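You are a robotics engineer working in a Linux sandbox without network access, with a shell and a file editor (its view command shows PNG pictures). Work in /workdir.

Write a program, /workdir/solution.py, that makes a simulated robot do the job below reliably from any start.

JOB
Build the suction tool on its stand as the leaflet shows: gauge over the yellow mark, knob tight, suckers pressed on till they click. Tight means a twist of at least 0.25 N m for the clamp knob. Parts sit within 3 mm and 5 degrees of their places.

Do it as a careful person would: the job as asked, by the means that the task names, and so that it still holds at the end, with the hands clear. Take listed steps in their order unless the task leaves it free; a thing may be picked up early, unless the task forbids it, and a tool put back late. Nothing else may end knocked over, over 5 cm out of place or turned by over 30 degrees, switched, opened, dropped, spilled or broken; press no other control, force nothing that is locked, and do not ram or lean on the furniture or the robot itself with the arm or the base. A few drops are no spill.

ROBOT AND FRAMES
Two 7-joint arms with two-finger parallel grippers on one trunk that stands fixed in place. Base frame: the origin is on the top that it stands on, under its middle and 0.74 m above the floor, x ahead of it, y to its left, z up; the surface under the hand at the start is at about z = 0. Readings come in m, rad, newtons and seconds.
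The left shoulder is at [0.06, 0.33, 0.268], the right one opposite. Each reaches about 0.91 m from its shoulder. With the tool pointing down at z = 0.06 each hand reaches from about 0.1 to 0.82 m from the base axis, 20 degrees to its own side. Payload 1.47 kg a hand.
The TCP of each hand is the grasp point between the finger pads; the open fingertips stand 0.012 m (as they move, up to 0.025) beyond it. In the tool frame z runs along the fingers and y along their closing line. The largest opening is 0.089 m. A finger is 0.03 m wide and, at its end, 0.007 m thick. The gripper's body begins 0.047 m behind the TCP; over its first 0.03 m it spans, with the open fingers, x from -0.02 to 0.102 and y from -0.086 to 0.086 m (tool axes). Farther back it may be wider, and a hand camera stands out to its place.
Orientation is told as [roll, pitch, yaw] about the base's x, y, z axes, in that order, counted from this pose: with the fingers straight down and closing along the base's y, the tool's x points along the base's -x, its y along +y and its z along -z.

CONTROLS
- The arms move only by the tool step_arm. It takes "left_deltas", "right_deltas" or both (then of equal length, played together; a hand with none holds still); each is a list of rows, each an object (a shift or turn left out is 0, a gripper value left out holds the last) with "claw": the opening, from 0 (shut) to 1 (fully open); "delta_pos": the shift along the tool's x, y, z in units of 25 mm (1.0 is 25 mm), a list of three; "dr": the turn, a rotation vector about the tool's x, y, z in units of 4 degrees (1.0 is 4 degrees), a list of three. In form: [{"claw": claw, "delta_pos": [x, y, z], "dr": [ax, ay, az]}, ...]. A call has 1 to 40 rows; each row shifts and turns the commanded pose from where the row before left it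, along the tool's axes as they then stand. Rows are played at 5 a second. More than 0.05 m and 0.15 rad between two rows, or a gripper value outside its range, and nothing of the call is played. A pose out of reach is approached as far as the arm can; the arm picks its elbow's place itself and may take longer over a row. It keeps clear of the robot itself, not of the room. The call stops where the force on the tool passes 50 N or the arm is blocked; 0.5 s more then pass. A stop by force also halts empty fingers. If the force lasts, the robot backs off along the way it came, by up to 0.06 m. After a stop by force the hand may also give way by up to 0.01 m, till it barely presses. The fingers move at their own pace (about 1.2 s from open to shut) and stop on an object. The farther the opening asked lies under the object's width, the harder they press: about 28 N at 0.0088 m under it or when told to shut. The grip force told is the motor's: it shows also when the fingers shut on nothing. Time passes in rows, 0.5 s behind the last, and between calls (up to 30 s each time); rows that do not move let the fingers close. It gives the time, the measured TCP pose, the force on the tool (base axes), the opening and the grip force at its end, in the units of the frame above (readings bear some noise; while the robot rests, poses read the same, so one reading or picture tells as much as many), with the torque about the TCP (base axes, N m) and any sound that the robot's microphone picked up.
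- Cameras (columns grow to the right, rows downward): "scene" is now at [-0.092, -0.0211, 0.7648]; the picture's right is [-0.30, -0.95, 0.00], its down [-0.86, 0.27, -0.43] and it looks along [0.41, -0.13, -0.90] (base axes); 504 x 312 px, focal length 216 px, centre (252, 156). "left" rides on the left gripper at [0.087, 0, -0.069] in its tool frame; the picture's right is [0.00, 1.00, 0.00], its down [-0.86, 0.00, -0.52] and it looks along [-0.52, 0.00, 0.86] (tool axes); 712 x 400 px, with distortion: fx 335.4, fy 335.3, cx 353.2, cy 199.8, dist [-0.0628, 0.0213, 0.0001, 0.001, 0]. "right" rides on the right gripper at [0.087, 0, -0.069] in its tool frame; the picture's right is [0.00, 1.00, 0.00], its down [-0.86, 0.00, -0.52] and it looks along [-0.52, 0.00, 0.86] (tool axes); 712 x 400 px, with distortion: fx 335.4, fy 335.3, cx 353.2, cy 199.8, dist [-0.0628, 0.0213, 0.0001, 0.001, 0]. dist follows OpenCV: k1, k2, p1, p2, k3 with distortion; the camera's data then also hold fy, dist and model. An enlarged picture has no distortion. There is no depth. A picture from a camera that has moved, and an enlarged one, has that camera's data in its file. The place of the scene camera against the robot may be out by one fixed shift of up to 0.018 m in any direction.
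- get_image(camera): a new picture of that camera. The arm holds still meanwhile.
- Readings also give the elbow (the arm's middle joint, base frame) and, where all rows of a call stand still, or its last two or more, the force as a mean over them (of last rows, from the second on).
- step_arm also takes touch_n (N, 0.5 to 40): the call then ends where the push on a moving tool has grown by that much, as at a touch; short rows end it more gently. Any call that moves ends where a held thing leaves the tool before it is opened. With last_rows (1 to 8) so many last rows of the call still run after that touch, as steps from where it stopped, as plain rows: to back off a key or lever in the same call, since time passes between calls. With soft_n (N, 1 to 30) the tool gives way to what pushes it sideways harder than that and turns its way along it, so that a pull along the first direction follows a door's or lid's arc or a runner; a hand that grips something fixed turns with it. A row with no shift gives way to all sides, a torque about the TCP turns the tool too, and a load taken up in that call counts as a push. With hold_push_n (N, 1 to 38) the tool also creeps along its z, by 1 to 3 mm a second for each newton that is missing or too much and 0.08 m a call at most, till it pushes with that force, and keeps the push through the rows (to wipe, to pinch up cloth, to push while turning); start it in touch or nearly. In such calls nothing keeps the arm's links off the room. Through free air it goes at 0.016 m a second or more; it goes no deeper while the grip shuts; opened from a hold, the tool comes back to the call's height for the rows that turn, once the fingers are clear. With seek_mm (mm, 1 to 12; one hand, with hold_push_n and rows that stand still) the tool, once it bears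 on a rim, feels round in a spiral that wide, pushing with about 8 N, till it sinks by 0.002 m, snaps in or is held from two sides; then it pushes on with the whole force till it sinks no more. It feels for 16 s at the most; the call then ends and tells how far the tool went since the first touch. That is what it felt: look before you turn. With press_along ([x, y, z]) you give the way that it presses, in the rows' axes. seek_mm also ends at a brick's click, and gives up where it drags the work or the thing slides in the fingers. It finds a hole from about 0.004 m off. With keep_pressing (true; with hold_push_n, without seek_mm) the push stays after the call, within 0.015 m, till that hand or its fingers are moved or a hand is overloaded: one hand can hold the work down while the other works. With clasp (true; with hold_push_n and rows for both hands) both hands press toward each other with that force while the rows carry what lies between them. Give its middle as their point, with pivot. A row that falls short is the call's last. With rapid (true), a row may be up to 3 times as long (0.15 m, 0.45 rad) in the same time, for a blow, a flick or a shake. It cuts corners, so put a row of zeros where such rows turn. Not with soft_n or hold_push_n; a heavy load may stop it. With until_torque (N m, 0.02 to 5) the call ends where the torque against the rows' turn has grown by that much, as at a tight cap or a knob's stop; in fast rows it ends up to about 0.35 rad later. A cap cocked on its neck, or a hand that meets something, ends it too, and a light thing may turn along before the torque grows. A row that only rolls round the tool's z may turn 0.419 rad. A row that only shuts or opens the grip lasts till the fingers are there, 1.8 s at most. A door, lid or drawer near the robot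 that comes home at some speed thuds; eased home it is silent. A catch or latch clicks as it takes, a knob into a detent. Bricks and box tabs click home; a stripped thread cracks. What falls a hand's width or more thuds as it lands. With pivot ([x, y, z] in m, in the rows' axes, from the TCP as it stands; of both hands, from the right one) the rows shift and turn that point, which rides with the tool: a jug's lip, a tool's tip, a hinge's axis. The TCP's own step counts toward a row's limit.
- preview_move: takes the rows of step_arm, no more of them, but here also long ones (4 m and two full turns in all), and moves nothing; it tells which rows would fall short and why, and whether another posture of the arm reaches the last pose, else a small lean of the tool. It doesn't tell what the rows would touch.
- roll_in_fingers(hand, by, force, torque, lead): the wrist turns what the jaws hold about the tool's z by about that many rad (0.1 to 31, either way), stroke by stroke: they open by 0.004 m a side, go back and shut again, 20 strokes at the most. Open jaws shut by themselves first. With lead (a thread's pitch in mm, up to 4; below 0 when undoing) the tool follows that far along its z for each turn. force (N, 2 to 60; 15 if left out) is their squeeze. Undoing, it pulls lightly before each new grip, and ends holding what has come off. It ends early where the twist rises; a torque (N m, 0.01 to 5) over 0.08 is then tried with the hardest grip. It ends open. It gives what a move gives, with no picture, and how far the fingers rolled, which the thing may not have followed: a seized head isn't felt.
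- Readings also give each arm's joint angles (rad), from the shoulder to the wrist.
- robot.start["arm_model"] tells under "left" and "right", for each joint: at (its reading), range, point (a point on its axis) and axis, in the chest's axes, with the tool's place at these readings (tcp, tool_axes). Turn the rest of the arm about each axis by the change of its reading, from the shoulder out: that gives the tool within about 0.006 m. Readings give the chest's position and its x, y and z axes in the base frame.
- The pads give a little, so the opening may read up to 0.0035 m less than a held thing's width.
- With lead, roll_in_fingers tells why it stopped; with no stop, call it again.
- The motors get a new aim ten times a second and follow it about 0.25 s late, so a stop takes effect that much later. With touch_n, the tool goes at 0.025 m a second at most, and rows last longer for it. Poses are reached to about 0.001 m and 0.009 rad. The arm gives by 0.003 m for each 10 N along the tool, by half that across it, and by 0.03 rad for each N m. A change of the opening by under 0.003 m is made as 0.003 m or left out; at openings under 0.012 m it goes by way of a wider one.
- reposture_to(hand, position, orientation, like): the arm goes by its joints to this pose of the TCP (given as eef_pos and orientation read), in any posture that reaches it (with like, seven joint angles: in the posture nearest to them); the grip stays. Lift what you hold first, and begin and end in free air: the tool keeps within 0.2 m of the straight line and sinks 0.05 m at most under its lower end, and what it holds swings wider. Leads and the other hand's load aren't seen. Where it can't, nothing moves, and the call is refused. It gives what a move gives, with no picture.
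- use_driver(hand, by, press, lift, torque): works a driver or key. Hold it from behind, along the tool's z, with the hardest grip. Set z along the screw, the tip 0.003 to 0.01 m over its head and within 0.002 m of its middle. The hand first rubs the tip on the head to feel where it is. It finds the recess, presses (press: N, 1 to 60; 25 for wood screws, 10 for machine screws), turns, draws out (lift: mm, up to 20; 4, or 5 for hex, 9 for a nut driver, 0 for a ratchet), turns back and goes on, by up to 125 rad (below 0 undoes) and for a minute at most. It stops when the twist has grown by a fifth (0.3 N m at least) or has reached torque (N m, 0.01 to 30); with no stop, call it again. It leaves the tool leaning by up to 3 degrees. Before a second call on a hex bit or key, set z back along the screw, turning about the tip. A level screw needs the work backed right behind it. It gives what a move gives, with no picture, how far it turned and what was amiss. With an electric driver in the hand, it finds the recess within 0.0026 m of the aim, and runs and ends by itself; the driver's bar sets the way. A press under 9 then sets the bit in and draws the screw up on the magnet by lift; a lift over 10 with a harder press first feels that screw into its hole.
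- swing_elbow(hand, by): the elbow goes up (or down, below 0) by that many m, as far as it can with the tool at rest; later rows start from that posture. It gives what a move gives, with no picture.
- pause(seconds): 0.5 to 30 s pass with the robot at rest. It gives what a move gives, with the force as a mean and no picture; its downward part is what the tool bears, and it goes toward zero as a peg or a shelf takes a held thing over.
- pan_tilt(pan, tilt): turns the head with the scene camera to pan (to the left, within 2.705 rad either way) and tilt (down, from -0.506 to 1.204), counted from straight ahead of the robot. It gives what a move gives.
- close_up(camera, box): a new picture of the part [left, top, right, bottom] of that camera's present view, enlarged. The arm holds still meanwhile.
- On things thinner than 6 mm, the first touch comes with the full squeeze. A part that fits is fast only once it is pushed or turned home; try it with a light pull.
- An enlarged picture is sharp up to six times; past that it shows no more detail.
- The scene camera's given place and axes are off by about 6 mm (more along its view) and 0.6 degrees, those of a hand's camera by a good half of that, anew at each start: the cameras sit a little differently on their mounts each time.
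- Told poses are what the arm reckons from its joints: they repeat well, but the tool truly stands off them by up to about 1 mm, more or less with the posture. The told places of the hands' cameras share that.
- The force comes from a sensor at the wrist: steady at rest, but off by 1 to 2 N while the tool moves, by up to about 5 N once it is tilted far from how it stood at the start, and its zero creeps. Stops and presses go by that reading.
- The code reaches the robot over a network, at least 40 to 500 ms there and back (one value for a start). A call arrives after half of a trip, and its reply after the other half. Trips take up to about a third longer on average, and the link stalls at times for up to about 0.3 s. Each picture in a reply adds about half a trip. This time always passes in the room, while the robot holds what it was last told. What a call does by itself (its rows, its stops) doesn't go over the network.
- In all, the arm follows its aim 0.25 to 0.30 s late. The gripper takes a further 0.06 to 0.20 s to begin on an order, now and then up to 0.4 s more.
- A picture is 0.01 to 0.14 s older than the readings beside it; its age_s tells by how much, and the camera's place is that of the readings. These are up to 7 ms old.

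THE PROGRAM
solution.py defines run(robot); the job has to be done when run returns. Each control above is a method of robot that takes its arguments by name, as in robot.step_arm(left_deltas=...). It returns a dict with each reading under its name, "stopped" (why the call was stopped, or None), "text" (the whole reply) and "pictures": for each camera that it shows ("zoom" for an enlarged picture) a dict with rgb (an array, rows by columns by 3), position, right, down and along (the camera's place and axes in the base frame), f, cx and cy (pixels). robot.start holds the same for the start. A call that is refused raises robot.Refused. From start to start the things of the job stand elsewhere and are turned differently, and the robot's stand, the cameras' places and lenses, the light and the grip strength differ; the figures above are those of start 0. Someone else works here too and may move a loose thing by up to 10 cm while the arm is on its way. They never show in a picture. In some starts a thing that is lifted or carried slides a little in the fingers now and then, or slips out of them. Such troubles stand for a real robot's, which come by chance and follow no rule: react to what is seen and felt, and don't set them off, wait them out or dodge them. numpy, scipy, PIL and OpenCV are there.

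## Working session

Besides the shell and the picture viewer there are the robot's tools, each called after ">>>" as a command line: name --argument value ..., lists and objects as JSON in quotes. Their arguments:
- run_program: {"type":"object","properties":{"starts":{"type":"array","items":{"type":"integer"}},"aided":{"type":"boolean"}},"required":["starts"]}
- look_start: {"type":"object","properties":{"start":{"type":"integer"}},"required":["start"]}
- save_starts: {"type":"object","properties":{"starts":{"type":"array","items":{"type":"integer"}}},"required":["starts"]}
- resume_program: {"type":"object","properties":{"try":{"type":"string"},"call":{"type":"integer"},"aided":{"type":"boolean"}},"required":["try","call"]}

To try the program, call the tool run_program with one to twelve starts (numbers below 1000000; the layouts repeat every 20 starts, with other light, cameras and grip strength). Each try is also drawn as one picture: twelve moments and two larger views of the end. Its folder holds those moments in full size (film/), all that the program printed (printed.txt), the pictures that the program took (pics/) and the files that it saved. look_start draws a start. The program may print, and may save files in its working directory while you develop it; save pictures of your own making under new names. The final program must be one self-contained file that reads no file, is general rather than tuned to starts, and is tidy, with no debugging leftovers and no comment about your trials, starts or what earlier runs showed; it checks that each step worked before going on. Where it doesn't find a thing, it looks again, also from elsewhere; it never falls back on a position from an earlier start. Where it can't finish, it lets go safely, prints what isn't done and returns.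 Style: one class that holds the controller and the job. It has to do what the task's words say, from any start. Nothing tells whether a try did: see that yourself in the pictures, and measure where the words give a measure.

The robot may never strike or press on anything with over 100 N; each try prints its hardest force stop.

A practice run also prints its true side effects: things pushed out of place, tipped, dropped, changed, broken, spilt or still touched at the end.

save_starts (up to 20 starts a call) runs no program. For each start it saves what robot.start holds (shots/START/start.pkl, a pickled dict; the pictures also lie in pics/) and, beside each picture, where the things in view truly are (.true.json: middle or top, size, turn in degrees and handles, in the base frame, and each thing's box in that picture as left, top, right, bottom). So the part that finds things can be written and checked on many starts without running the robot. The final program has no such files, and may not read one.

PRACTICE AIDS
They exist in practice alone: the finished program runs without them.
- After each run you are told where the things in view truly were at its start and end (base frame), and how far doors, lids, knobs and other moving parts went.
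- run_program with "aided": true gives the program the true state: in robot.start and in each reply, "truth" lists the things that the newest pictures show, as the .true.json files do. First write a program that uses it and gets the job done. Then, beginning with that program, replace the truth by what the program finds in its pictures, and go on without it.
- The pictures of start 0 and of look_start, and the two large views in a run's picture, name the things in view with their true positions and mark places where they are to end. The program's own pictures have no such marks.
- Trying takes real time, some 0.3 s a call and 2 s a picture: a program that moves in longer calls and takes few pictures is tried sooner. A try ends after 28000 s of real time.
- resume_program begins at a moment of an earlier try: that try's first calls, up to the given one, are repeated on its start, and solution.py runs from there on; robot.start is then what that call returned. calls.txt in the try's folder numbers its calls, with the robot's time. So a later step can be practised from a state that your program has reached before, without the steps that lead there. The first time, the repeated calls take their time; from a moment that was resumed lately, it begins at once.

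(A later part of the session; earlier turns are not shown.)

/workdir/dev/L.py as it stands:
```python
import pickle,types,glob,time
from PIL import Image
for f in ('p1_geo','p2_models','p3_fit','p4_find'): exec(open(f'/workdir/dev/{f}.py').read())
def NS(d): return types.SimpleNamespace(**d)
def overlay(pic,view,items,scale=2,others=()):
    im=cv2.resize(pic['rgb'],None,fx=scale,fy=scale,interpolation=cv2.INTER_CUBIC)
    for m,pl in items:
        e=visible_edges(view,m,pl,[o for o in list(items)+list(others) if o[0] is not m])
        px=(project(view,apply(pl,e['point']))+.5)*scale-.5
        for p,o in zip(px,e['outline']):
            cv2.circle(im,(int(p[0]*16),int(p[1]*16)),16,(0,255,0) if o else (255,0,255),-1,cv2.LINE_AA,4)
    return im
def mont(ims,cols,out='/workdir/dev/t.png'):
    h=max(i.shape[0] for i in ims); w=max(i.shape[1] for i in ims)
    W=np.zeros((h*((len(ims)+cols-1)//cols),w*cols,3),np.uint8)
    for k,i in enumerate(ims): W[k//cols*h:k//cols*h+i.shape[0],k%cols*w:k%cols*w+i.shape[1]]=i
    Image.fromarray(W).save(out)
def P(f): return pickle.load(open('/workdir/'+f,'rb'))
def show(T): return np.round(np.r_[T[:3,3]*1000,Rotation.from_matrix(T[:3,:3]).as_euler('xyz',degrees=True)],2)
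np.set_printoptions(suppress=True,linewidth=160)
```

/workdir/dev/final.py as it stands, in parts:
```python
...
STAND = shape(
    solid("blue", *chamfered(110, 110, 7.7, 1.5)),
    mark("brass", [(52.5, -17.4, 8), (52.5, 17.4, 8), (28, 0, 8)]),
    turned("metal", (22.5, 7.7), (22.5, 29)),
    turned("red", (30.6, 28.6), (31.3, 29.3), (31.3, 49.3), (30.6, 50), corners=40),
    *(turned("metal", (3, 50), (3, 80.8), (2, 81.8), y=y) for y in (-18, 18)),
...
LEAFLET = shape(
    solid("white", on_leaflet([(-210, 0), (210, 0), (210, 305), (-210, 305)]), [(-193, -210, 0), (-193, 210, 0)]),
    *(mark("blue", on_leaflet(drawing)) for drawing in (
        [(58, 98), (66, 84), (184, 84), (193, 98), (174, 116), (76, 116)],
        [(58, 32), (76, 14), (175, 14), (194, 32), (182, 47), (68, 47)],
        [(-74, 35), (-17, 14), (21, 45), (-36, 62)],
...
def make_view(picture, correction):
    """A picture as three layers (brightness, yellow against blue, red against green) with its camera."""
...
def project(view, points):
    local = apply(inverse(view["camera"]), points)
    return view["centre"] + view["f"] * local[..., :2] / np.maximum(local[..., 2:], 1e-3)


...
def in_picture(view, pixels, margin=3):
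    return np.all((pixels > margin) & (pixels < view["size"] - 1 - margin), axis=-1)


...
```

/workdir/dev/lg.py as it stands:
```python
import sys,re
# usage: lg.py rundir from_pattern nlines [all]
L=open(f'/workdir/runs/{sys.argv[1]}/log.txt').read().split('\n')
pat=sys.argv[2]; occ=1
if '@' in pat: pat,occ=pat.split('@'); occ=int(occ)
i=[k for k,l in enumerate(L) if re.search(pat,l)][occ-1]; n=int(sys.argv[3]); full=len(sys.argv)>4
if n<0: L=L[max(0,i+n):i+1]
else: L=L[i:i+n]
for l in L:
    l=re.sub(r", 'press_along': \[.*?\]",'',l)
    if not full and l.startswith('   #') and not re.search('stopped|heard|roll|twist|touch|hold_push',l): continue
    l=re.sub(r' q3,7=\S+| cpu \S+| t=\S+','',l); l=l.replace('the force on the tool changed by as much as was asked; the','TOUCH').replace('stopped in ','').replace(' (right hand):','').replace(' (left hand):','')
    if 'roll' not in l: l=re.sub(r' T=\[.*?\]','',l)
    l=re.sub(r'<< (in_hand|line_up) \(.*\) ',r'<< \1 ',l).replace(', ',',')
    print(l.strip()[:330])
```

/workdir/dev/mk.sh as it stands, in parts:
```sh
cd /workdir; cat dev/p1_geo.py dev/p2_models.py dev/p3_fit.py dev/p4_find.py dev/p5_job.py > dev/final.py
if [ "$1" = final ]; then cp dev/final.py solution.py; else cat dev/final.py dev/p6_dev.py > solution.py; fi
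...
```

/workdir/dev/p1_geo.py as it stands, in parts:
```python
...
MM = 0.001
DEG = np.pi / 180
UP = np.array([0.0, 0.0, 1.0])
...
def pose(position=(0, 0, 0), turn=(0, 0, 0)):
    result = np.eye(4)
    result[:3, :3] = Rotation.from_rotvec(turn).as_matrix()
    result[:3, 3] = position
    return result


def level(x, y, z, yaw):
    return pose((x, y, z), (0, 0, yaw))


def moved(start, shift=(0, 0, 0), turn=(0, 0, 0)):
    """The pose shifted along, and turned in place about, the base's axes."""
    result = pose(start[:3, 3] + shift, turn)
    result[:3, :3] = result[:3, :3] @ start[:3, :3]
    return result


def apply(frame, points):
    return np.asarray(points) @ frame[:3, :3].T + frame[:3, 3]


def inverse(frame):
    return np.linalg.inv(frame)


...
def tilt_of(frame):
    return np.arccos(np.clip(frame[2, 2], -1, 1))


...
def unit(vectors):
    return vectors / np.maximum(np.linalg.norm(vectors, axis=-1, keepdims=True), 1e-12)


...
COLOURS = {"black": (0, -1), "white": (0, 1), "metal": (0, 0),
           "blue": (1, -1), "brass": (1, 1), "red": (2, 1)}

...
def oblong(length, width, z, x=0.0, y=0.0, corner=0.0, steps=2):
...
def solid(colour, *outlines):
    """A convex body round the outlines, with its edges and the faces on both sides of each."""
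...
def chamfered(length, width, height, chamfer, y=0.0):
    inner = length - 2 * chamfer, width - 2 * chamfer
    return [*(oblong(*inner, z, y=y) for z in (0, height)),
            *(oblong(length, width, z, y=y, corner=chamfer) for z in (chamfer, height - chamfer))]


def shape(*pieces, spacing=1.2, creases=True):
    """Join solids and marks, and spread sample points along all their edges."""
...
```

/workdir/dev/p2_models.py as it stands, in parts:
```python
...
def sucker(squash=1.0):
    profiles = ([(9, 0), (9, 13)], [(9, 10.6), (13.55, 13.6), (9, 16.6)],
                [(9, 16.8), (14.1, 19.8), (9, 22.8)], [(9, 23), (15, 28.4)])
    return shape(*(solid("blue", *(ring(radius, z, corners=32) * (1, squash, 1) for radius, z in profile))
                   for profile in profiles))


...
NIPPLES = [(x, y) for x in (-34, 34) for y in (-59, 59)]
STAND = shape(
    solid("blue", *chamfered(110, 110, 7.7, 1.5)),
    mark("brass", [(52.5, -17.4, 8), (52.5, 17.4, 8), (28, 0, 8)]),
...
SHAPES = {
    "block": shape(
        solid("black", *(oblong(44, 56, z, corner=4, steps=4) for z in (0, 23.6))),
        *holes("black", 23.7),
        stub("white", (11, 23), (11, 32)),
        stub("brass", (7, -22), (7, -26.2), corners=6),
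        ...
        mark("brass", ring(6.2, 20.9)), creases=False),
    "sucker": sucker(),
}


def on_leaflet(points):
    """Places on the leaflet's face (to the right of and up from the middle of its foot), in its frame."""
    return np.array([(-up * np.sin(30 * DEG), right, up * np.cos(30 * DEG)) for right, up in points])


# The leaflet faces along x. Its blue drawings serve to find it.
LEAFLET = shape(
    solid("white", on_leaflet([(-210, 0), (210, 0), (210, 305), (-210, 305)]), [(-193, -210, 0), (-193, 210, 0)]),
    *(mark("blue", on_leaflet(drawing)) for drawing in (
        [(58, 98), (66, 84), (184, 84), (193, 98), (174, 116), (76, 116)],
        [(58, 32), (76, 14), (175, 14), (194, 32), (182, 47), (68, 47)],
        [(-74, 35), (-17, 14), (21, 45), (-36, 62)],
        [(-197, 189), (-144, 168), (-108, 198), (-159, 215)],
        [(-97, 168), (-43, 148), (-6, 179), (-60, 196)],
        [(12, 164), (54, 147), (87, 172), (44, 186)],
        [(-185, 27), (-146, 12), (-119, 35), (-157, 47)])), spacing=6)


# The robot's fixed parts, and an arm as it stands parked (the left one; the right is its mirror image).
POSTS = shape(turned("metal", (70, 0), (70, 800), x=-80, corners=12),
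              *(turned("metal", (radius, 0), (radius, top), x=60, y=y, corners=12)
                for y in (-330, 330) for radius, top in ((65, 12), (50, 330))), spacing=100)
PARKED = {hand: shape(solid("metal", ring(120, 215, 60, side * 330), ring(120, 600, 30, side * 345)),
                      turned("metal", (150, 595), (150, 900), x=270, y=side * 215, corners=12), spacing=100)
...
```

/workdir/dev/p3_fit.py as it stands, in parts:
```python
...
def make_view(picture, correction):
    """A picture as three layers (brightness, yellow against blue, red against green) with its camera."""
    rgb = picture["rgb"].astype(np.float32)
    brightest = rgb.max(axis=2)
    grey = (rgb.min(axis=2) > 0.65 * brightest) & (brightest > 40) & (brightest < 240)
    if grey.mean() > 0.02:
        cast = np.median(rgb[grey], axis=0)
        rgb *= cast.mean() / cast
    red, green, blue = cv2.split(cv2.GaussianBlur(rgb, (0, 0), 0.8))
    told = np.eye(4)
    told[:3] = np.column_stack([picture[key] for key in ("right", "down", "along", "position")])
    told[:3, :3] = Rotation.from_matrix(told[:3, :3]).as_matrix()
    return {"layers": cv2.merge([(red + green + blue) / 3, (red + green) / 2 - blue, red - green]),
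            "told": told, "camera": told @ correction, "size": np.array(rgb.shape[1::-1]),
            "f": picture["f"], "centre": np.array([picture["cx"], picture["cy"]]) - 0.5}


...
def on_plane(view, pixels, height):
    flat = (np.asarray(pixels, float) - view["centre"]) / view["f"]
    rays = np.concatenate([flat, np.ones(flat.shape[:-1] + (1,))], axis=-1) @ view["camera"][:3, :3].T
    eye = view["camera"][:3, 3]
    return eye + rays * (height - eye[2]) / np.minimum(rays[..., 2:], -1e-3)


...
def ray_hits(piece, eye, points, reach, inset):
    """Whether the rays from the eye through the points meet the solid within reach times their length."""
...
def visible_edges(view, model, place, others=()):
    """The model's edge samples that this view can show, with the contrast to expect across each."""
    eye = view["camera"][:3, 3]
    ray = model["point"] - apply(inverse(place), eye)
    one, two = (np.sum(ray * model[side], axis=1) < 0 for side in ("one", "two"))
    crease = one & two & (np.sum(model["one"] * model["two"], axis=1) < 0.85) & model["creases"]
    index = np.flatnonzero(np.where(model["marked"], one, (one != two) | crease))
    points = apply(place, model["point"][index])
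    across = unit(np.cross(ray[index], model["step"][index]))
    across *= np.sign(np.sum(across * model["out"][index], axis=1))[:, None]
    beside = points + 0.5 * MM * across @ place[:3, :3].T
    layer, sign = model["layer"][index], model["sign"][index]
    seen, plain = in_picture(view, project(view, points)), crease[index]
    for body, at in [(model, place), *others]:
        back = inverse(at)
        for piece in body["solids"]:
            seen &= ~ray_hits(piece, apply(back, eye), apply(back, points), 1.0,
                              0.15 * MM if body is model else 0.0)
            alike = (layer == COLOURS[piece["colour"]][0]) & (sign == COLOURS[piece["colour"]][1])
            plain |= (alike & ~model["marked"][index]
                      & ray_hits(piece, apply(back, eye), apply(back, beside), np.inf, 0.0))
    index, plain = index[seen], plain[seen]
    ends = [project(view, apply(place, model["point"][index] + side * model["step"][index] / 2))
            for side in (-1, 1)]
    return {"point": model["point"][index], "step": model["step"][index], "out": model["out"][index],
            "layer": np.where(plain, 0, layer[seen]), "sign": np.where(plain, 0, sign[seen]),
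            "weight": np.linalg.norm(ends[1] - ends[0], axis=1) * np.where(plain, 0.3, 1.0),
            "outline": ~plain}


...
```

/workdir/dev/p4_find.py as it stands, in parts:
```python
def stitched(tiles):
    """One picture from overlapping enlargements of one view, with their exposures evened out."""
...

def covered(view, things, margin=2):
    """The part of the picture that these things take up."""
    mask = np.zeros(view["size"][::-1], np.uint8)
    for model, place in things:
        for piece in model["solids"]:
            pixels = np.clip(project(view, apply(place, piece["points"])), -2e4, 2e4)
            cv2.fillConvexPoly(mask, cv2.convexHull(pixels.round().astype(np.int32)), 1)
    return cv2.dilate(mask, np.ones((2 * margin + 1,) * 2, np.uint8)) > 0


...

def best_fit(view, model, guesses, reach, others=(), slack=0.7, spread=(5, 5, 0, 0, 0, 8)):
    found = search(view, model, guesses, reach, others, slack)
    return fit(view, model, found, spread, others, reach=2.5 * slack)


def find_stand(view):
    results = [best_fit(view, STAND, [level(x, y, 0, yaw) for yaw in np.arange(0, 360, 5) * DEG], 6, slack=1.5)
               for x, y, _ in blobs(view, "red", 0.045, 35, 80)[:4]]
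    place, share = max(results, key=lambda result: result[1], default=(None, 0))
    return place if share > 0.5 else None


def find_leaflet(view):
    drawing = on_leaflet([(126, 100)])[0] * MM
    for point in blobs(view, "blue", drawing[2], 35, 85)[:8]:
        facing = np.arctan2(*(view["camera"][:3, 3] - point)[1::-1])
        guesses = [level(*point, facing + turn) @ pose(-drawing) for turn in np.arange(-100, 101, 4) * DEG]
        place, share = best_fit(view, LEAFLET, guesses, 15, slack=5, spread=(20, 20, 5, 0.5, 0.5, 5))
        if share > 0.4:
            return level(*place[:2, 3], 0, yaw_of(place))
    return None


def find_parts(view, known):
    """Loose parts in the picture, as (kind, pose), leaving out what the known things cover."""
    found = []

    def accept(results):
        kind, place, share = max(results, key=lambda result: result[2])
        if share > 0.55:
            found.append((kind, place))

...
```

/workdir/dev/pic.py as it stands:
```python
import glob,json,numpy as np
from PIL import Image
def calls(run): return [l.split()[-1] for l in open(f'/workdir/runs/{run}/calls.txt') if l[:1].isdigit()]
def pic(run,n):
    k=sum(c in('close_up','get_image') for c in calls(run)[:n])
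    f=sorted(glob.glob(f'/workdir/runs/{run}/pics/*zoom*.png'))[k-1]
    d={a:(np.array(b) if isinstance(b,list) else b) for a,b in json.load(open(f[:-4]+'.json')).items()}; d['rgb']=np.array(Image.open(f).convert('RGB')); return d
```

View /workdir/dev/t.png

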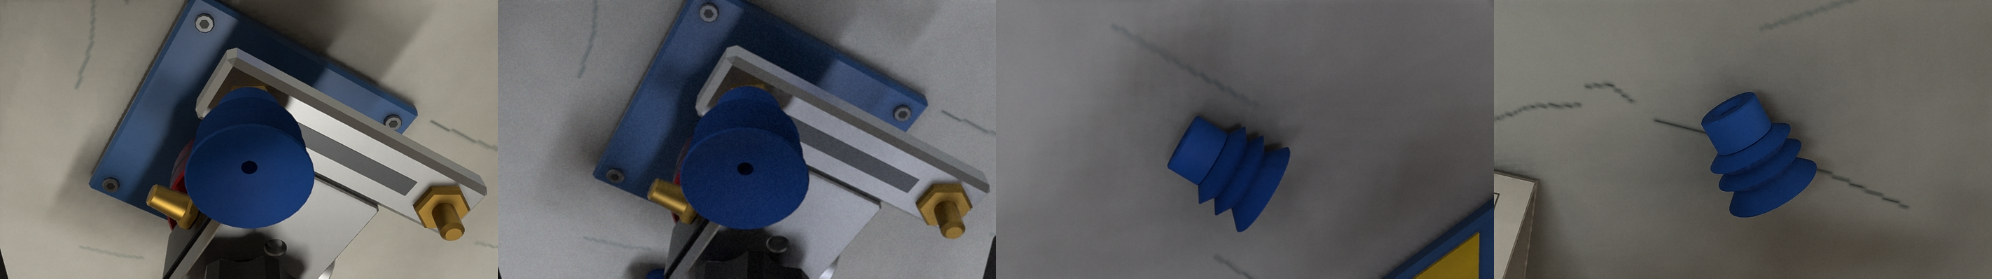

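View /workdir/dev/t2.png

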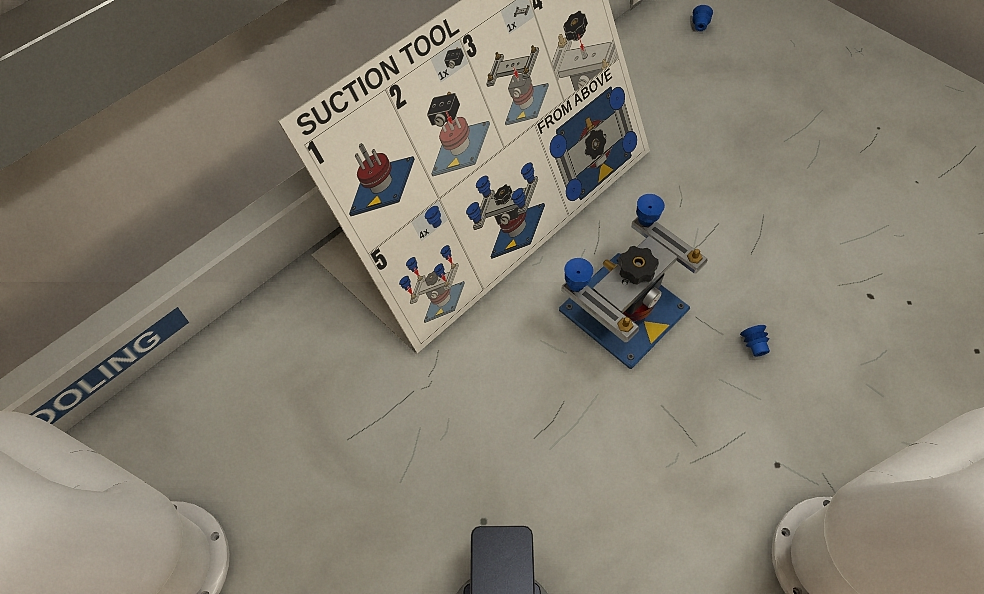

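```bash
cd /workdir && cat > dev/t.py <<'E'
exec(open('/workdir/dev/L.py').read()); exec(open('/workdir/dev/pic.py').read())
lay=P('dev/layouts.pkl')
for run in ('023_start0','023_start2','023_start3','023_start5','023_start6','023_start7','022_start1','022_start4'):
    rec=P(f'runs/{run}/rec.pkl'); out=[]
    for name,pt in (('sucker',[(0,.008,.0285),(0.007,0,.0285),(-0.007,0,.0285)]),('stand',[(.04,.03,.008),(.04,-.03,.008),(-.04,.035,.008),(0,.045,.008),(0,-.045,.008)])):
        r=[x for x in rec if x['name']==name and x['share']>.7][0]; p=pic(run,r['n']); v=make_view(p,np.eye(4)); v['camera']=r['camera']
        px=project(v,apply(r['place'],pt)).astype(int); px=px[in_picture(v,px)]
        L=np.array([v['layers'][y-2:y+3,x-2:x+3].mean((0,1)) for x,y in px])
        br,ye,re_=L.T; B=br-2*ye/3; R=(ye+B)+re_/2; G=(ye+B)-re_/2
        out.append(f"{name} {np.median(np.c_[R,G,B],0).round()} v={np.round((B-2*G+R)/(br+15),2)}")
    print(run,*out)
# top-down mosaics in the leaflet frame
ims=[]
for i in (0,1,3,6,11,19):
    p=P(f'shots/{i}/start.pkl')['pictures']['scene']; v=make_view(p,np.eye(4)); L=lay[i]
    x,y=np.meshgrid(np.arange(-.45,.75,.0035),np.arange(-.95,.95,.0035),indexing='ij')
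    w=apply(L['L'],np.stack([x,y,0*x],-1)); px=project(v,w).astype(np.float32)
    im=cv2.remap(p['rgb'],px,None,cv2.INTER_LINEAR)
    for a in np.arange(-.4,.7,.2):
        for b in np.arange(-.8,.81,.2): cv2.circle(im,(int((b+.95)/.0035),int((a+.45)/.0035)),2,(0,255,0) if abs(a)+abs(b)>.01 else (255,0,0),-1)
    ims.append(im)
mont(ims,3)
E
python3 dev/t.py
```

```text
023_start0 sucker [13. 33. 73.] v=[0.37 0.39 0.37] stand [57. 43. 65.] v=[0.13 0.16 0.16 0.14 1.31]
023_start2 sucker [18. 41. 85.] v=[0.37 0.37 0.34] stand [37. 55. 85.] v=[0.17 0.16 0.15 0.15 0.16]
023_start3 sucker [24. 46. 97.] v=[0.37 0.39 0.39] stand [42. 59. 91.] v=[0.18 0.18 0.17 0.18 0.19]
023_start5 sucker [13. 32. 69.] v=[0.38 0.37 0.36] stand [28. 42. 66.] v=[0.17 0.16 0.15 0.15 0.16]
023_start6 sucker [20. 44. 95.] v=[0.39 0.37 0.39] stand [41. 61. 94.] v=[0.16 0.15 0.15 0.17 0.15]
023_start7 sucker [ 24.  52. 111.] v=[0.4  0.4  0.41] stand [66. 61. 90.] v=[0.16 0.16 0.14 0.14 1.36]
022_start1 sucker [ 7. 26. 59.] v=[0.35 0.32 0.36] stand [48. 66. 99.] v=[0.15 0.13 0.14 0.16 0.22]
022_start4 sucker [18. 40. 87.] v=[0.39 0.4  0.39] stand [45. 57. 86.] v=[0.16 0.15 0.17 0.15 0.35]
```

View /workdir/dev/t.png

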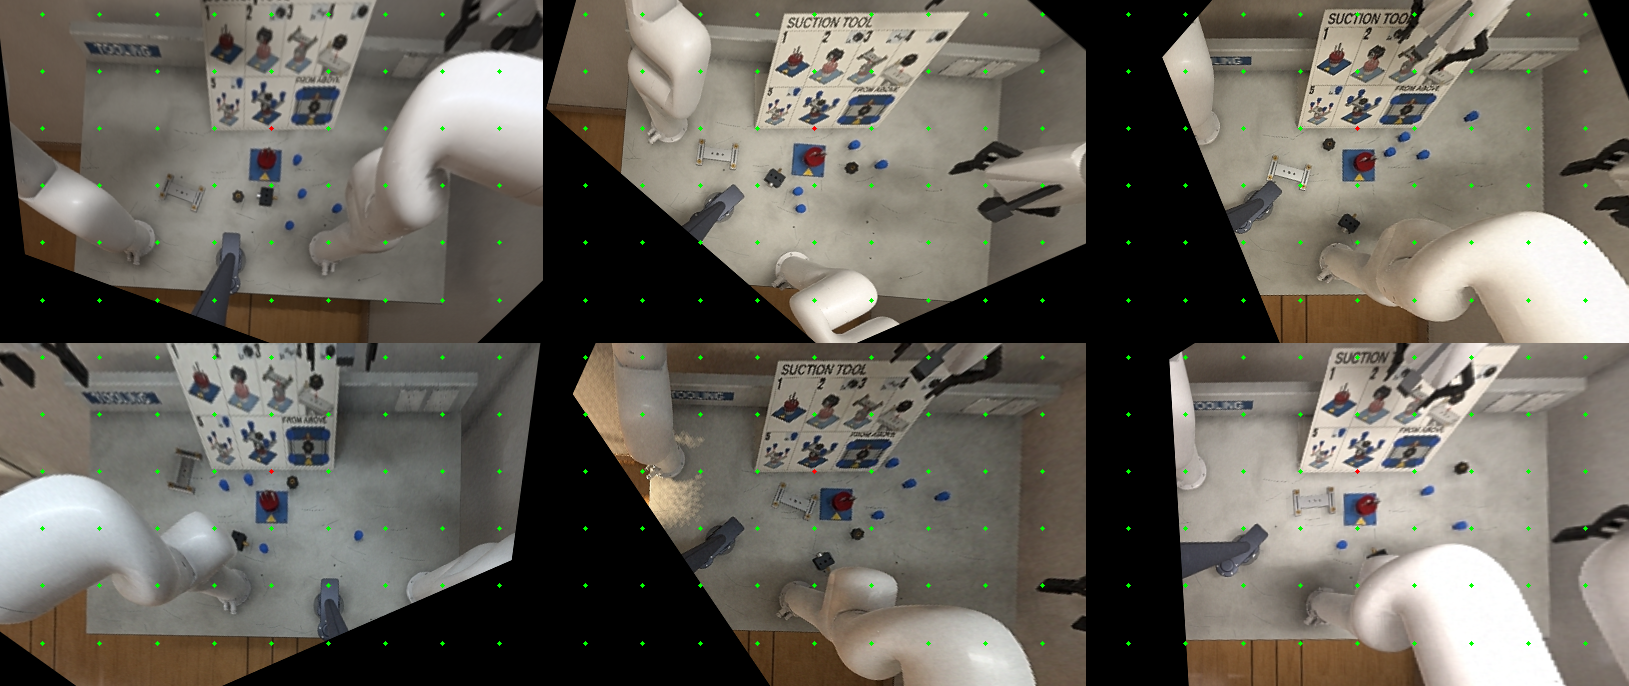

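```bash
cd /workdir && python3 dev/lg.py 023_start6 '>> insert .left,frame' 34 all | grep -v "^fit stand" | cut -c1-210
```

```text
>> insert (left,frame)
#147 step l n=1  [340.2 200.4 132.9 -0.1 -0.2 90.0] F=[-0.4,0.4,-2.2] w=0.04/27.8
fit frame pic148 [340.4 200.1 106.8 0.2 -0.2 -179.9] d=[0.2,-0.1,0.4] share 0.84
fit frame pic148 [340.4 200.1 106.8 0.2 -0.2 -179.9] d=[-0.2,-0.5,0.4] share 0.84
<< in_hand ERR [-0.5,-0.9,0.8] tilt 0.3 true tilt 0
<< line_up
#150 step l n=1  [339.5 200.2 127.4 -0.1 -0.2 89.5] F=[-0.5,0.1,-2.3] w=0.04/27.5
#151 step l n=16 {'touch_n': 5} [339.5 200.0 105.5 -0.5 -0.2 90.0] F=[-0.3,0.7,-2.0] w=0.04/27.3 row 14 TOUCH
#152 step l n=5 {'hold_push_n': 9,'seek_mm': 3} [339.9 200.5 104.0 0.4 0.3 88.1] F=[-7.6,-9.5,8.0] w=0.0403/28.0  the left tool went since the first touch: [0.0,0.0007,-0.0015]
#153 step l n=4 {'touch_n': 5} [339.9 200.7 104.1 0.5 0.3 88.7] F=[-0.5,0.5,-2.6] w=0.04/27.7 row 3 TOUCH c
#154 step l n=5 {'hold_push_n': 9,'seek_mm': 3} [340.1 201.0 102.3 0.5 0.6 87.2] F=[0.9,-0.3,-3.1] w=0.0406/27.7 row 5 it sank and bears again,or is held from two sides; the comm the left tool went since the fi
#155 step l n=3 {'touch_n': 5} [340.1 201.0 102.2 0.4 0.5 88.1] F=[-1.5,0.4,-0.8] w=0.0403/28.0 row 2 TOUCH c
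#156 step l n=7  [340.1 200.7 132.4 0.3 0.5 87.9] F=[-0.5,0.1,-2.2] w=0.04/27.2
#157 step l n=1  [339.7 201.0 132.5 -0.3 -0.7 89.9] F=[-0.4,0.1,-2.2] w=0.04/28.1
fit frame pic158 [339.9 200.2 104.9 -1.5 0.7 179.7] d=[-0.1,-0.8,-1.5] share 0.84
fit frame pic158 [339.9 200.2 104.9 -1.5 0.7 179.7] d=[0.4,0.7,-1.5] share 0.84
<< in_hand ERR [-0.2,-0.2,0.9] tilt 1.7 true tilt 2
<< line_up
#160 step l n=1  [339.8 201.1 128.6 0.2 1.0 89.8] F=[-0.4,0.7,-2.0] w=0.04/27.9
#161 step l n=1  [339.9 202.1 129.4 0.7 1.0 90.4] F=[-0.3,0.6,-2.3] w=0.04/28.3
#162 step l n=1  [339.5 201.1 129.3 0.2 0.9 89.8] F=[-0.3,0.2,-2.2] w=0.04/27.8
#163 step l n=16 {'touch_n': 5} [339.6 201.5 105.0 0.2 0.6 89.9] F=[0.4,-0.5,-2.5] w=0.04/27.9 row 15 TOUCH
#164 step l n=5 {'hold_push_n': 9,'seek_mm': 3} [339.7 201.5 101.5 0.5 1.3 89.6] F=[1.6,-1.1,1.5] w=0.04/27.9  the left tool went since the first touch: [-0.0003,0.0,-0.0009]
#165 step l n=2 {'touch_n': 5} [339.6 201.8 101.5 0.4 1.3 89.7] F=[2.1,0.2,-1.7] w=0.04/27.8 row 2 TOUCH c
<< insert ([1.2 -0.1 27.6 179.1 -0.4 90.2],[339.7 200.1 74.2 0.0 0.0 179.9])
#166 step l n=3  [338.8 201.7 101.6 0.4 0.8 89.7] F=[0.3,-0.1,-0.1] w=0.0518/0.1
#167 step l n=6  [338.2 202.5 159.9 0.4 0.8 89.7] F=[-0.2,0.5,0.5] w=0.0518/0.1
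#168 step l n=3  [338.2 202.3 159.8 0.4 0.8 89.7] F=[0.0,0.3,0.1] w=0.089/0.0
fit frame pic169 [339.5 199.6 74.5 0.1 0.0 179.9] d=[0.0,-0.3,0.3] share 0.84
<< inspect [339.5 199.6 74.2 0.0 0.0 179.9] ERR [-0.5,-0.4,0.2] tilt 0.0 true tilt 0
<< fit_part
>> fit_part (knob)
```

```bash
cd /workdir && python3 - <<'E'
# ---- colours and layers
s=open('dev/p1_geo.py').read()
s=s.replace('''"blue": (1, -1), "brass": (1, 1), "red": (2, 1)}''','''"blue": (1, -1), "slate": (1, -1), "brass": (1, 1), "red": (2, 1)}''')
open('dev/p1_geo.py','w').write(s)

s=open('dev/p2_models.py').read()
s=s.replace('solid("blue", *chamfered(110, 110, 7.7, 1.5))','solid("slate", *chamfered(110, 110, 7.7, 1.5))')
s=s.replace('''    "sucker": sucker(),
}
''','''    "sucker": sucker(),
}

# width: across the pads; tips: the fingertips' height over the part's foot; asked: the opening that
# holds it; yaw: the tool's turn against the part; alike: in how many turns it looks the same;
# rests: the tilts in which it can lie on the bench; seat: its foot's height when it is on.
PARTS = {
    "block": {"width": 0.056, "tips": 0.004, "asked": 0.0, "yaw": 0, "alike": 1, "rests": [0], "seat": 0.050},
    "frame": {"width": 0.040, "tips": 0.0015, "asked": 0.0, "yaw": 90 * DEG, "alike": 2, "rests": [0], "seat": 0.074},
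    "knob": {"width": 0.040, "tips": 0.006, "asked": 0.0, "yaw": 90 * DEG, "alike": 7,
             "rests": [0, 90 * DEG, np.pi], "seat": 0.084},
    "sucker": {"width": 0.030, "tips": 0.010, "asked": 0.016, "yaw": 0, "alike": 24,
               "rests": [0, 84 * DEG, np.pi], "seat": 0.088},
}
MIDDLE = np.array([0.0, 0.0, 0.014])


def lowest(kind, place):
    return apply(place, SHAPES[kind]["corners"])[:, 2].min()


def tipped(kind, tilt, spin=0.0):
    """The part tipped about the line on which it is gripped, resting on z = 0 with its middle over the origin."""
    place = pose(turn=(0, tilt, 0)) @ level(*-MIDDLE, spin - PARTS[kind]["yaw"])
    return moved(place, -lowest(kind, place) * UP)
''')
s=s.replace('''PARKED = {hand''','''WALLS = shape(solid("metal", *(oblong(200, 2000, z, x=-430) for z in (0, 900))),
              *(solid("metal", *(oblong(2000, 200, z, y=y) for z in (0, 900))) for y in (-780, 780)), spacing=500)
PARKED = {hand''')
s=s.replace("# The robot's fixed parts, and an arm as it stands parked (the left one; the right is its mirror image).","# The robot's fixed parts, what bounds the bench (in the stand's frame), and each arm as it stands parked.")
open('dev/p2_models.py','w').write(s)

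s=open('dev/p3_fit.py').read()
s=s.replace('''"""A picture as three layers (brightness, yellow against blue, red against green) with its camera."""''','''"""A picture as layers (brightness, yellow against blue, red against green, deep blue) with its camera."""''')
s=s.replace('''    return {"layers": cv2.merge([(red + green + blue) / 3, (red + green) / 2 - blue, red - green]),
            "told": told,''','''    layers = [(red + green + blue) / 3, (red + green) / 2 - blue, red - green, blue - 2.2 * red]
    return {"layers": cv2.merge(layers), "told": told,''')
s=s.replace('''    seen, plain = in_picture(view, project(view, points)), crease[index]
''','''    seen, plain, on_slate = in_picture(view, project(view, points)), crease[index], np.zeros(len(index), bool)
''')
s=s.replace('''            plain |= (alike & ~model["marked"][index]
                      & ray_hits(piece, apply(back, eye), apply(back, beside), np.inf, 0.0))
''','''            alike &= ~model["marked"][index] & ray_hits(piece, apply(back, eye), apply(back, beside), np.inf, 0.0)
            if piece["colour"] == "slate" and body is not model:
                on_slate |= alike
            else:
                plain |= alike
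    layer, sign = np.where(on_slate, 3, layer), np.where(on_slate, 1, sign)
''')
open('dev/p3_fit.py','w').write(s)

s=open('dev/p4_find.py').read()
a=s.index("def covered("); b=s.index("def best_fit(")
s=s[:a]+'''def covered(view, things, colours=tuple(COLOURS), margin=2):
    """The part of the picture that these things take up with their pieces of these colours."""
    mask = np.zeros(view["size"][::-1], np.uint8)
    for model, place in things:
        for piece in model["solids"]:
            corners = apply(place, piece["points"])
            lines = (corners[:, None] + np.linspace(0, 1, 5)[:, None, None, None] * (corners - corners[:, None]))
            points = lines.reshape(-1, 3) if len(corners) < 10 else corners
            points = points[apply(inverse(view["camera"]), points)[:, 2] > 0.01]
            if piece["colour"] in colours and len(points):
                pixels = np.clip(project(view, points), -2e4, 2e4)
                cv2.fillConvexPoly(mask, cv2.convexHull(pixels.round().astype(np.int32)), 1)
    return cv2.dilate(mask, np.ones((2 * margin + 1,) * 2, np.uint8)) > 0


def blobs(view, colour, height, smallest, largest, known=()):
    """Pixels of the patches of a colour and a size (mm across, if at this height); the largest first."""
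    bright, yellow, red, deep = cv2.split(view["layers"])
    if colour == "black":
        small = cv2.resize(np.clip(bright, 0, 255).astype(np.uint8), None, fx=0.125, fy=0.125)
        window = int(0.07 * view["f"] / view["camera"][2, 3] / 8) * 2 + 3
        ground = cv2.resize(cv2.medianBlur(small, window), bright.shape[::-1])
        mask = (bright < 0.55 * ground) & (np.abs(yellow) < 0.3 * (bright + 15))
    else:
        mask = {"blue": -yellow / 0.35, "brass": yellow / 0.4, "red": red / 0.7}[colour] > bright + 15
    if colour == "blue":
        mask &= (deep > 0.25 * (bright + 15)) | ~covered(view, known, ("slate", "metal"))
    mask &= ~covered(view, known, (colour, "white"))
    mask = cv2.morphologyEx(mask.astype(np.uint8), cv2.MORPH_OPEN, np.ones((3, 3)))
    _, _, stats, middles = cv2.connectedComponentsWithStats(mask)
    points = on_plane(view, middles[1:], height)
    depth = (points - view["camera"][:3, 3]) @ view["camera"][:3, 2]
    size = np.sqrt(stats[1:, cv2.CC_STAT_AREA]) * depth / view["f"] / MM
    fitting = (size > smallest) & (size < largest) & (np.hypot(*points[:, :2].T) < 1.1)
    return middles[1:][fitting][np.argsort(-size[fitting])]


'''+s[b:]
s=s.replace('''for x, y, _ in blobs(view, "red", 0.045, 35, 80)[:4]]''','''for x, y, _ in on_plane(view, blobs(view, "red", 0.045, 35, 80)[:4], 0.045)]''')
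s=s.replace('''for point in blobs(view, "blue", drawing[2], 35, 85)[:8]:''','''for point in on_plane(view, blobs(view, "blue", drawing[2], 35, 85)[:8], drawing[2]):''')
a=s.index("def find_parts(")
s=s[:a]+'''def guesses_at(view, kind, pixel, tilt, height):
    """Poses of a part whose middle shows at this pixel, tipped by the tilt and resting at the height."""
    flat = abs(np.sin(tilt)) < 0.1
    period = 360 / PARTS[kind]["alike"]
    spins = [0] if kind == "sucker" else np.arange(0, period - 1, 6.5 if flat else 13) * DEG
    sides = [0] if flat else np.arange(0, 360, 15 if tilt > 1 else 45) * DEG
    rests = [tipped(kind, tilt, spin) for spin in spins]
    return [level(*on_plane(view, pixel, height + apply(rest, MIDDLE)[2])[:2], height, side) @ rest
            for rest in rests for side in sides]


def frame_guesses(view, pixels, tilt, height):
    """Poses of the frame that put two of its nipples, level at the height, on two of these pixels."""
    guesses, nipples = [], np.array([(x, y, 15) for x, y in NIPPLES]) * MM
    for one, two in itertools.permutations(on_plane(view, pixels, height + 0.015), 2):
        for a, b in itertools.combinations(nipples, 2):
            if abs(np.linalg.norm(two - one) - np.linalg.norm(b - a)) < 0.008:
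                yaw = np.arctan2(*(two - one)[1::-1]) - np.arctan2(*(b - a)[1::-1])
                guesses += [level(*(one + two) / 2, yaw) @ pose(turn=unit(b - a) * lean) @ pose(-(a + b) / 2)
                            for lean in {tilt, -tilt}]
    return [guess for guess in guesses if lowest("frame", guess) > -0.01]


def locate(view, kind, pixels, others, stand):
    """The pose that explains a patch best, and its share.

    It is sought upright on the bench, then tipped over, and last, if the stand is given, anyhow on that.
    """
    rests = PARTS[kind]["rests"]
    make = frame_guesses if kind == "frame" else lambda view, *rest: guesses_at(view, kind, *rest)
    rounds = [[(0, 0.0)], [(tilt, 0.0) for tilt in rests[1:]],
              [(tilt, height) for tilt in (*rests, 25 * DEG, 50 * DEG) for height in (0.004, 0.03, 0.06, 0.085)]]
    best = None, 0.0
    for number, trials in enumerate(rounds[:2 if stand is None else 3]):
        for tilt, height in trials if best[1] < 0.75 else []:
            guesses = [guess for guess in make(view, pixels, tilt, height)
                       if number < 2 or np.hypot(*(guess - stand)[:2, 3]) < 0.12]
            spread = (6, 6, 15, 12, 12, 12) if number == 2 else (5, 5, 0, 0, 0, 8)
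            if guesses:
                place, share = best_fit(view, SHAPES[kind], guesses, 6, others, 1.0, spread)
                best = max(best, (place, share - 0.04 * number), key=lambda result: result[1])
    return best


def find_parts(view, known, kinds, stand=None):
    """Loose parts of these kinds, as (kind, pose). With the stand's pose, the first kind is sought on it too."""
    found = []

    def accept(pixels, *candidates):
        others = [*known, *((SHAPES[kind], place) for kind, place in found)]
        results = [(kind, *locate(view, kind, pixels, others, stand if kind == kinds[0] else None))
                   for kind in candidates if kind in kinds]
        kind, place, share = max(results, key=lambda result: result[2], default=(None, None, 0))
        if share > 0.55:
            found.append((kind, place))

    for pixel in blobs(view, "blue", 0.02, 12, 60, known)[:8]:
        accept(pixel, "sucker")
    for pixel in blobs(view, "black", 0.015, 22, 110, known)[:6]:
        accept(pixel, "knob", "block")
    others = [*known, *((SHAPES[kind], place) for kind, place in found)]
    accept(blobs(view, "brass", 0.015, 6, 30, others)[:10], "frame")
    return found
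'''
open('dev/p4_find.py','w').write(s)
E
cat dev/tsurvey.py dev/sv.py
```

```text
exec(open('/workdir/dev/L.py').read())
import sys,json; sys.path.insert(0,'dev')
from sv import load
_bf=best_fit; log=[]
def best_fit(view,model,*a,**k):
    r=_bf(view,model,*a,**k); log.append(({id(v):k for k,v in {**SHAPES,'stand':STAND,'leaf':LEAFLET}.items()}[id(model)][:2],round(float(r[1]),2))); return r
res={}
for i in range(20):
    s=load(i); t0=time.time(); log.clear(); pic=stitched(s['tiles']); v=make_view(pic,np.eye(4))
    S=find_stand(v); L=find_leaflet(v); parts=find_parts(v,[(STAND,S),(LEAFLET,L)] if L is not None else [(STAND,S)])
    err=[]
    for t in s['truth']:
        n=t['name'].split()[-1]
        if n=='leaflet': continue
        c=[(np.linalg.norm(p[:2,3]-t['centre'][:2]),p) for k,p in parts if k==n]
        if not c or min(c,key=lambda x:x[0])[0]>.03: print('MISSING',n,t['centre']); continue
        p=min(c,key=lambda x:x[0])[1]; err.append(p[:2,3]-t['centre'][:2])
        if n in('block','frame') and abs(wrap(yaw_of(p)-(t['yaw']-90)*DEG,2*np.pi if n=='block' else np.pi))>3*DEG: print('YAW',n,show(p),t['yaw'])
    res[i]=dict(S=S,L=L,parts=parts,shift=np.mean(err,0))
    print(i,len(parts),np.round(np.mean(err,0)*1000),np.round(np.abs(err-np.mean(err,0)).max()*1000),'S',show(S)[[0,1,5]].round(),'L in S',L is not None and show(inverse(S)@L)[[0,1,5]].round(),round(time.time()-t0,1),' '.join(f'{a}{b}' for a,b in log))
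pickle.dump(res,open('dev/layouts.pkl','wb'))
import pickle,glob,numpy as np,cv2
def load(i):
    f=glob.glob(f'/workdir/runs/01[567]_start{i}/survey.pkl')[0]
    return pickle.load(open(f,'rb'))
def stitch(s):
    t=s['tiles']; 
    im=np.zeros((594,984,3),np.uint8)
    for k,(y0,x0) in enumerate([(56,88),(56,248),(150,88),(150,248)]):
        im[(y0-56)*3:(y0-56)*3+312,(x0-88)*3:(x0-88)*3+504]=t[k]['rgb']
    p=dict(t[0]); p['rgb']=im
    return p
```

```bash
cd /workdir && python3 - <<'E'
s=open('dev/p4_find.py').read()
a=s.index("def covered("); b=s.index("def blobs(")
s=s[:a]+'''def covered(view, things, colours=tuple(COLOURS), margin=2):
    """The part of the picture that these things take up with their pieces of these colours."""
    mask, back = np.zeros(view["size"][::-1], np.uint8), inverse(view["camera"])
    for model, place in things:
        for piece in model["solids"]:
            points = apply(place, piece["points"])
            if apply(back, points)[:, 2].min() < 0.01:
                points = np.linspace(points[:, None], points[None], 12).reshape(-1, 3)
                points = points[apply(back, points)[:, 2] > 0.01]
            if piece["colour"] in colours and len(points):
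                cv2.fillConvexPoly(mask, cv2.convexHull(project(view, points).round().astype(np.int32)), 1)
    return cv2.dilate(mask, np.ones((2 * margin + 1,) * 2, np.uint8)) > 0


'''+s[b:]
s=s.replace("def blobs(view, colour, height, smallest, largest, known=()):","def blobs(view, colour, height, smallest, largest, known=(), hiding=tuple(COLOURS)):")
s=s.replace('''    if colour == "blue":
        mask &= (deep > 0.25 * (bright + 15)) | ~covered(view, known, ("slate", "metal"))
    mask &= ~covered(view, known, (colour, "white"))
''','''    if colour == "blue":
        mask &= (deep > 0.25 * (bright + 15)) | ~covered(view, known)
        hiding = ("blue", "white")
    mask &= ~covered(view, known, hiding)
''')
a=s.index("def locate(")
s=s[:a]+'''def locate(view, kind, pixels, others, tilts, heights=(0.0,), spread=(5, 5, 0, 0, 0, 8), around=None):
    """The pose that explains a patch best, with its share. Tilts are tried in turn until one fits well."""
    best = None, 0.0
    for tilt, height in itertools.product(tilts, heights):
        guesses = (frame_guesses(view, pixels, tilt, height) if kind == "frame"
                   else guesses_at(view, kind, pixels, tilt, height))
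        guesses = [guess for guess in guesses if around is None or np.hypot(*(guess - around)[:2, 3]) < 0.13]
        if guesses and best[1] < 0.8:
            result = best_fit(view, SHAPES[kind], guesses, 6, others, 1.0, spread)
            best = max(best, result, key=lambda result: result[1])
    return best


def find_parts(view, known, kinds):
    """Parts of these kinds that lie on the bench, as (kind, pose)."""
    found = []

    def things():
        return [*known, *((SHAPES[kind], place) for kind, place in found)]

    def accept(pixels, *candidates):
        results = [(kind, *locate(view, kind, pixels, things(), PARTS[kind]["rests"]))
                   for kind in candidates if kind in kinds]
        kind, place, share = max(results, key=lambda result: result[2], default=(None, None, 0))
        if share > 0.55:
            found.append((kind, place))

    for pixel in blobs(view, "blue", 0.02, 12, 40, known)[:8]:
        accept(pixel, "sucker")
    for pixel in blobs(view, "black", 0.015, 22, 75, things())[:6]:
        accept(pixel, "knob", "block")
    accept(blobs(view, "brass", 0.015, 6, 22, things())[:12], "frame")
    return found


def find_stray(view, known, kind, stand):
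    """The pose of a part that lies on the stand or leans against it, or None."""
    colour, smallest, largest = {"sucker": ("blue", 12, 60), "frame": ("brass", 5, 30)}.get(kind, ("black", 18, 110))
    patches = blobs(view, colour, 0.04, smallest, largest, known, (colour, "white"))
    tilts = [0, 20 * DEG, 45 * DEG, *PARTS[kind]["rests"][1:]]
    results = [locate(view, kind, pixels, known, tilts, (0.003, 0.028, 0.055, 0.08, 0.1), (6, 6, 15, 12, 12, 12), stand)
               for pixels in ([patches[:8]] if kind == "frame" else patches[:3])]
    place, share = max(results, key=lambda result: result[1], default=(None, 0))
    return place if share > 0.6 else None
'''
open('dev/p4_find.py','w').write(s)
t=open('dev/tsurvey.py').read().replace("if L is not None else [(STAND,S)])","if L is not None else [(STAND,S)],list(PARTS))").replace("pickle.dump(res,open('dev/layouts.pkl','wb'))","")
t=t.replace("print(i,len(parts),np.round(np.mean(err,0)*1000),np.round(np.abs(err-np.mean(err,0)).max()*1000),'S',show(S)[[0,1,5]].round(),'L in S',L is not None and show(inverse(S)@L)[[0,1,5]].round(),round(time.time()-t0,1),' '.join(f'{a}{b}' for a,b in log))","print(i,len(parts),max(tilt_of(p) for k,p in parts).round(1),round(time.time()-t0,1),' '.join(f'{a}{b*100:.0f}' for a,b in log[2:]))")
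open('dev/tsurvey.py','w').write(t)
E
python3 dev/tsurvey.py
cat > dev/t.py <<'E'
exec(open('/workdir/dev/L.py').read()); exec(open('/workdir/dev/pic.py').read())
_bf=best_fit; log=[]
def best_fit(view,model,*a,**k):
    r=_bf(view,model,*a,**k); log.append(round(float(r[1]),2)); return r
for run,n in (('023_start3',0),('023_start5',0),('023_start6',0),('023_start5',499),('023_start6',509)):
    c=calls(run); m=max(i+1 for i,x in enumerate(c) if x=='pan_tilt'); log.clear()
    p=pic(run,n) if n else stitched([pic(run,m+k) for k in (1,2,3,4)])
    v=make_view(p,np.eye(4)); kn=[]
    if not n:
        v0=make_view(stitched([pic(run,8+k) for k in (0,1,2,3)]),np.eye(4)); kn=[(STAND,find_stand(v0)),(LEAFLET,find_leaflet(v0))]; log.clear()
    print(run,n,[(np.round(apply(q,MIDDLE)[:2]*1000).tolist(),round(tilt_of(q)/DEG),round(np.arctan2(q[1,2],q[0,2])/DEG)) for k,q in find_parts(v,kn,['sucker'])],log)
E
python3 dev/t.py
```

```text
0 8 3.1 12.4 su88 su94 su85 su86 su35 su50 su34 su34 su54 su29 su19 su32 su20 kn28 kn38 kn30 bl88 kn92 bl21 kn44 kn34 kn64 bl34 kn34 kn45 kn32 bl21 fr77
1 7 0.0 5.9 le58 su89 su91 su90 su89 su23 su32 su23 su19 su24 su21 kn29 kn39 kn26 bl85 kn95 bl22 fr78
2 8 1.6 15.7 le60 su82 su84 su91 su88 su25 su30 su21 su18 su26 su21 su5 su14 su0 kn26 kn38 kn25 bl87 kn93 bl22 kn30 kn30 kn39 bl29 kn31 kn44 kn41 bl18 kn38 kn36 kn39 bl11 kn29 kn69 kn37 bl18 fr78
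3 7 0.0 8.2 le59 su91 su91 su84 su88 su21 su30 su19 su14 su22 su13 kn24 kn38 kn27 bl88 kn95 bl22 kn23 kn46 kn33 bl20 fr81
4 7 0.0 8.1 le57 su91 su90 su87 su91 su24 su34 su27 su17 su28 su20 kn24 kn41 kn24 bl86 kn95 bl27 kn36 kn33 kn32 bl10 fr64
5 7 0.0 10.1 le61 su87 su85 su89 su82 su28 su37 su24 su19 su30 su23 kn28 kn37 kn34 bl85 kn36 kn45 kn46 bl34 kn96 bl28 kn36 kn42 kn36 bl16 fr75
6 7 0.0 5.7 su91 su89 su89 su93 su38 su50 su35 su19 su30 su22 kn32 kn44 kn35 bl87 kn96 bl23 fr77
7 8 3.1 11.4 le64 su92 su93 su39 su50 su28 su94 su90 su33 su48 su33 su26 su38 su24 su29 su31 su19 kn28 kn29 kn34 bl86 kn95 bl25 kn45 kn36 kn60 bl31 kn20 kn30 kn27 bl21 fr74
8 7 0.0 7.8 le64 su92 su34 su47 su26 su31 su44 su31 su89 su93 su91 su23 su33 su24 kn25 kn36 kn25 bl85 kn96 bl23 kn22 kn27 kn26 bl19 fr82
9 7 0.0 5.7 le57 su91 su90 su92 su89 su27 su38 su21 su16 su32 su19 kn27 kn39 kn30 bl87 kn95 bl23 fr80
10 7 0.0 12.5 le59 su92 su91 su91 su90 su28 su37 su19 su20 su34 su24 kn29 kn28 kn31 bl88 kn96 bl26 kn24 kn44 kn37 bl32 kn32 kn41 kn32 bl21 kn29 kn45 kn37 bl18 fr80
11 7 0.0 8.3 le62 su90 su91 su86 su83 su30 su37 su30 su31 su23 su26 su18 su29 su25 kn34 kn30 kn33 bl87 kn22 kn27 kn23 bl31 kn95 bl26 fr78
12 7 0.0 10.5 le59 su91 su90 su90 su88 su28 su33 su22 su16 su29 su18 kn33 kn35 kn32 bl90 kn95 bl26 kn26 kn39 kn33 bl28 kn28 kn43 kn35 bl17 fr76
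13 7 0.0 14.2 le61 su83 su83 su89 su93 su29 su35 su23 su19 su26 su20 su9 su13 su0 kn30 kn22 kn37 bl86 kn27 kn40 kn33 bl16 kn29 kn37 kn37 bl29 kn88 bl26 kn26 kn44 kn32 bl23 kn28 kn49 kn36 bl20 fr78
14 8 1.6 14.9 le58 su87 su92 su89 su90 su29 su35 su30 su19 su34 su22 kn28 kn39 kn30 bl87 kn94 bl29 kn37 kn47 kn47 bl37 kn37 kn34 kn35 bl18 kn31 kn52 kn38 bl15 kn25 kn71 kn33 bl19 fr74
15 7 0.0 6.3 su89 su92 su90 su91 su34 su48 su29 su32 su46 su29 su27 su36 su28 kn24 kn35 kn30 bl88 kn92 bl17 fr76
16 7 0.0 12.9 le56 su83 su88 su91 su82 su24 su32 su27 su14 su26 su16 kn26 kn38 kn28 bl86 kn95 bl25 kn35 kn45 kn47 bl35 kn27 kn43 kn35 bl12 kn36 kn34 kn37 bl12 fr77
17 7 0.0 9.7 le59 su88 su91 su90 su91 su25 su32 su22 su21 su31 su25 kn32 kn36 kn36 bl87 kn26 kn39 kn34 bl19 kn96 bl27 kn31 kn31 kn29 bl10 fr71
18 7 0.0 10.6 le57 su85 su90 su84 su88 su25 su32 su22 su17 su27 su20 kn23 kn32 kn24 bl84 kn95 bl22 kn28 kn44 kn35 bl15 kn35 kn32 kn29 bl12 fr74
19 8 1.6 16.6 le59 su89 su88 su88 su86 su26 su34 su20 su29 su25 su23 su19 su23 su16 kn27 kn49 kn32 bl89 kn30 kn59 kn39 bl33 kn88 bl28 kn28 kn45 kn37 bl19 kn23 kn34 kn29 bl20 kn35 kn42 kn37 bl15 fr75
023_start3 0 [([481.0, -201.0], 0, 0), ([386.0, -105.0], 0, 0), ([836.0, -317.0], 0, 0), ([297.0, -303.0], 84, 13)] [0.71, 0.66, 0.63, 0.65, 0.63, 0.49, 0.84, 0.49, 0.76, 0.54, 0.21, 0.28, 0.18, 0.13, 0.25, 0.19]
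023_start5 0 [([421.0, -71.0], 0, 0), ([459.0, -219.0], 0, 0), ([302.0, -236.0], 84, 58)] [0.7, 0.61, 0.56, 0.87, 0.29, 0.39, 0.29, 0.56, 0.79, 0.58, 0.21, 0.28, 0.24]
023_start6 0 [([425.0, 155.0], 0, 0), ([423.0, 464.0], 84, 45), ([179.0, 215.0], 0, 0), ([411.0, 270.0], 0, 0)] [0.51, 0.51, 0.46, 0.74, 0.7, 0.62, 0.8, 0.88, 0.86, 0.34, 0.46, 0.33, 0.62, 0.56, 0.49, 0.17, 0.31, 0.22]
023_start5 499 [] [0.23, 0.5, 0.16, 0.07, 0.18, 0.02]
023_start6 509 [([436.0, 470.0], 84, 44)] [0.19, 0.61, 0.12]
```

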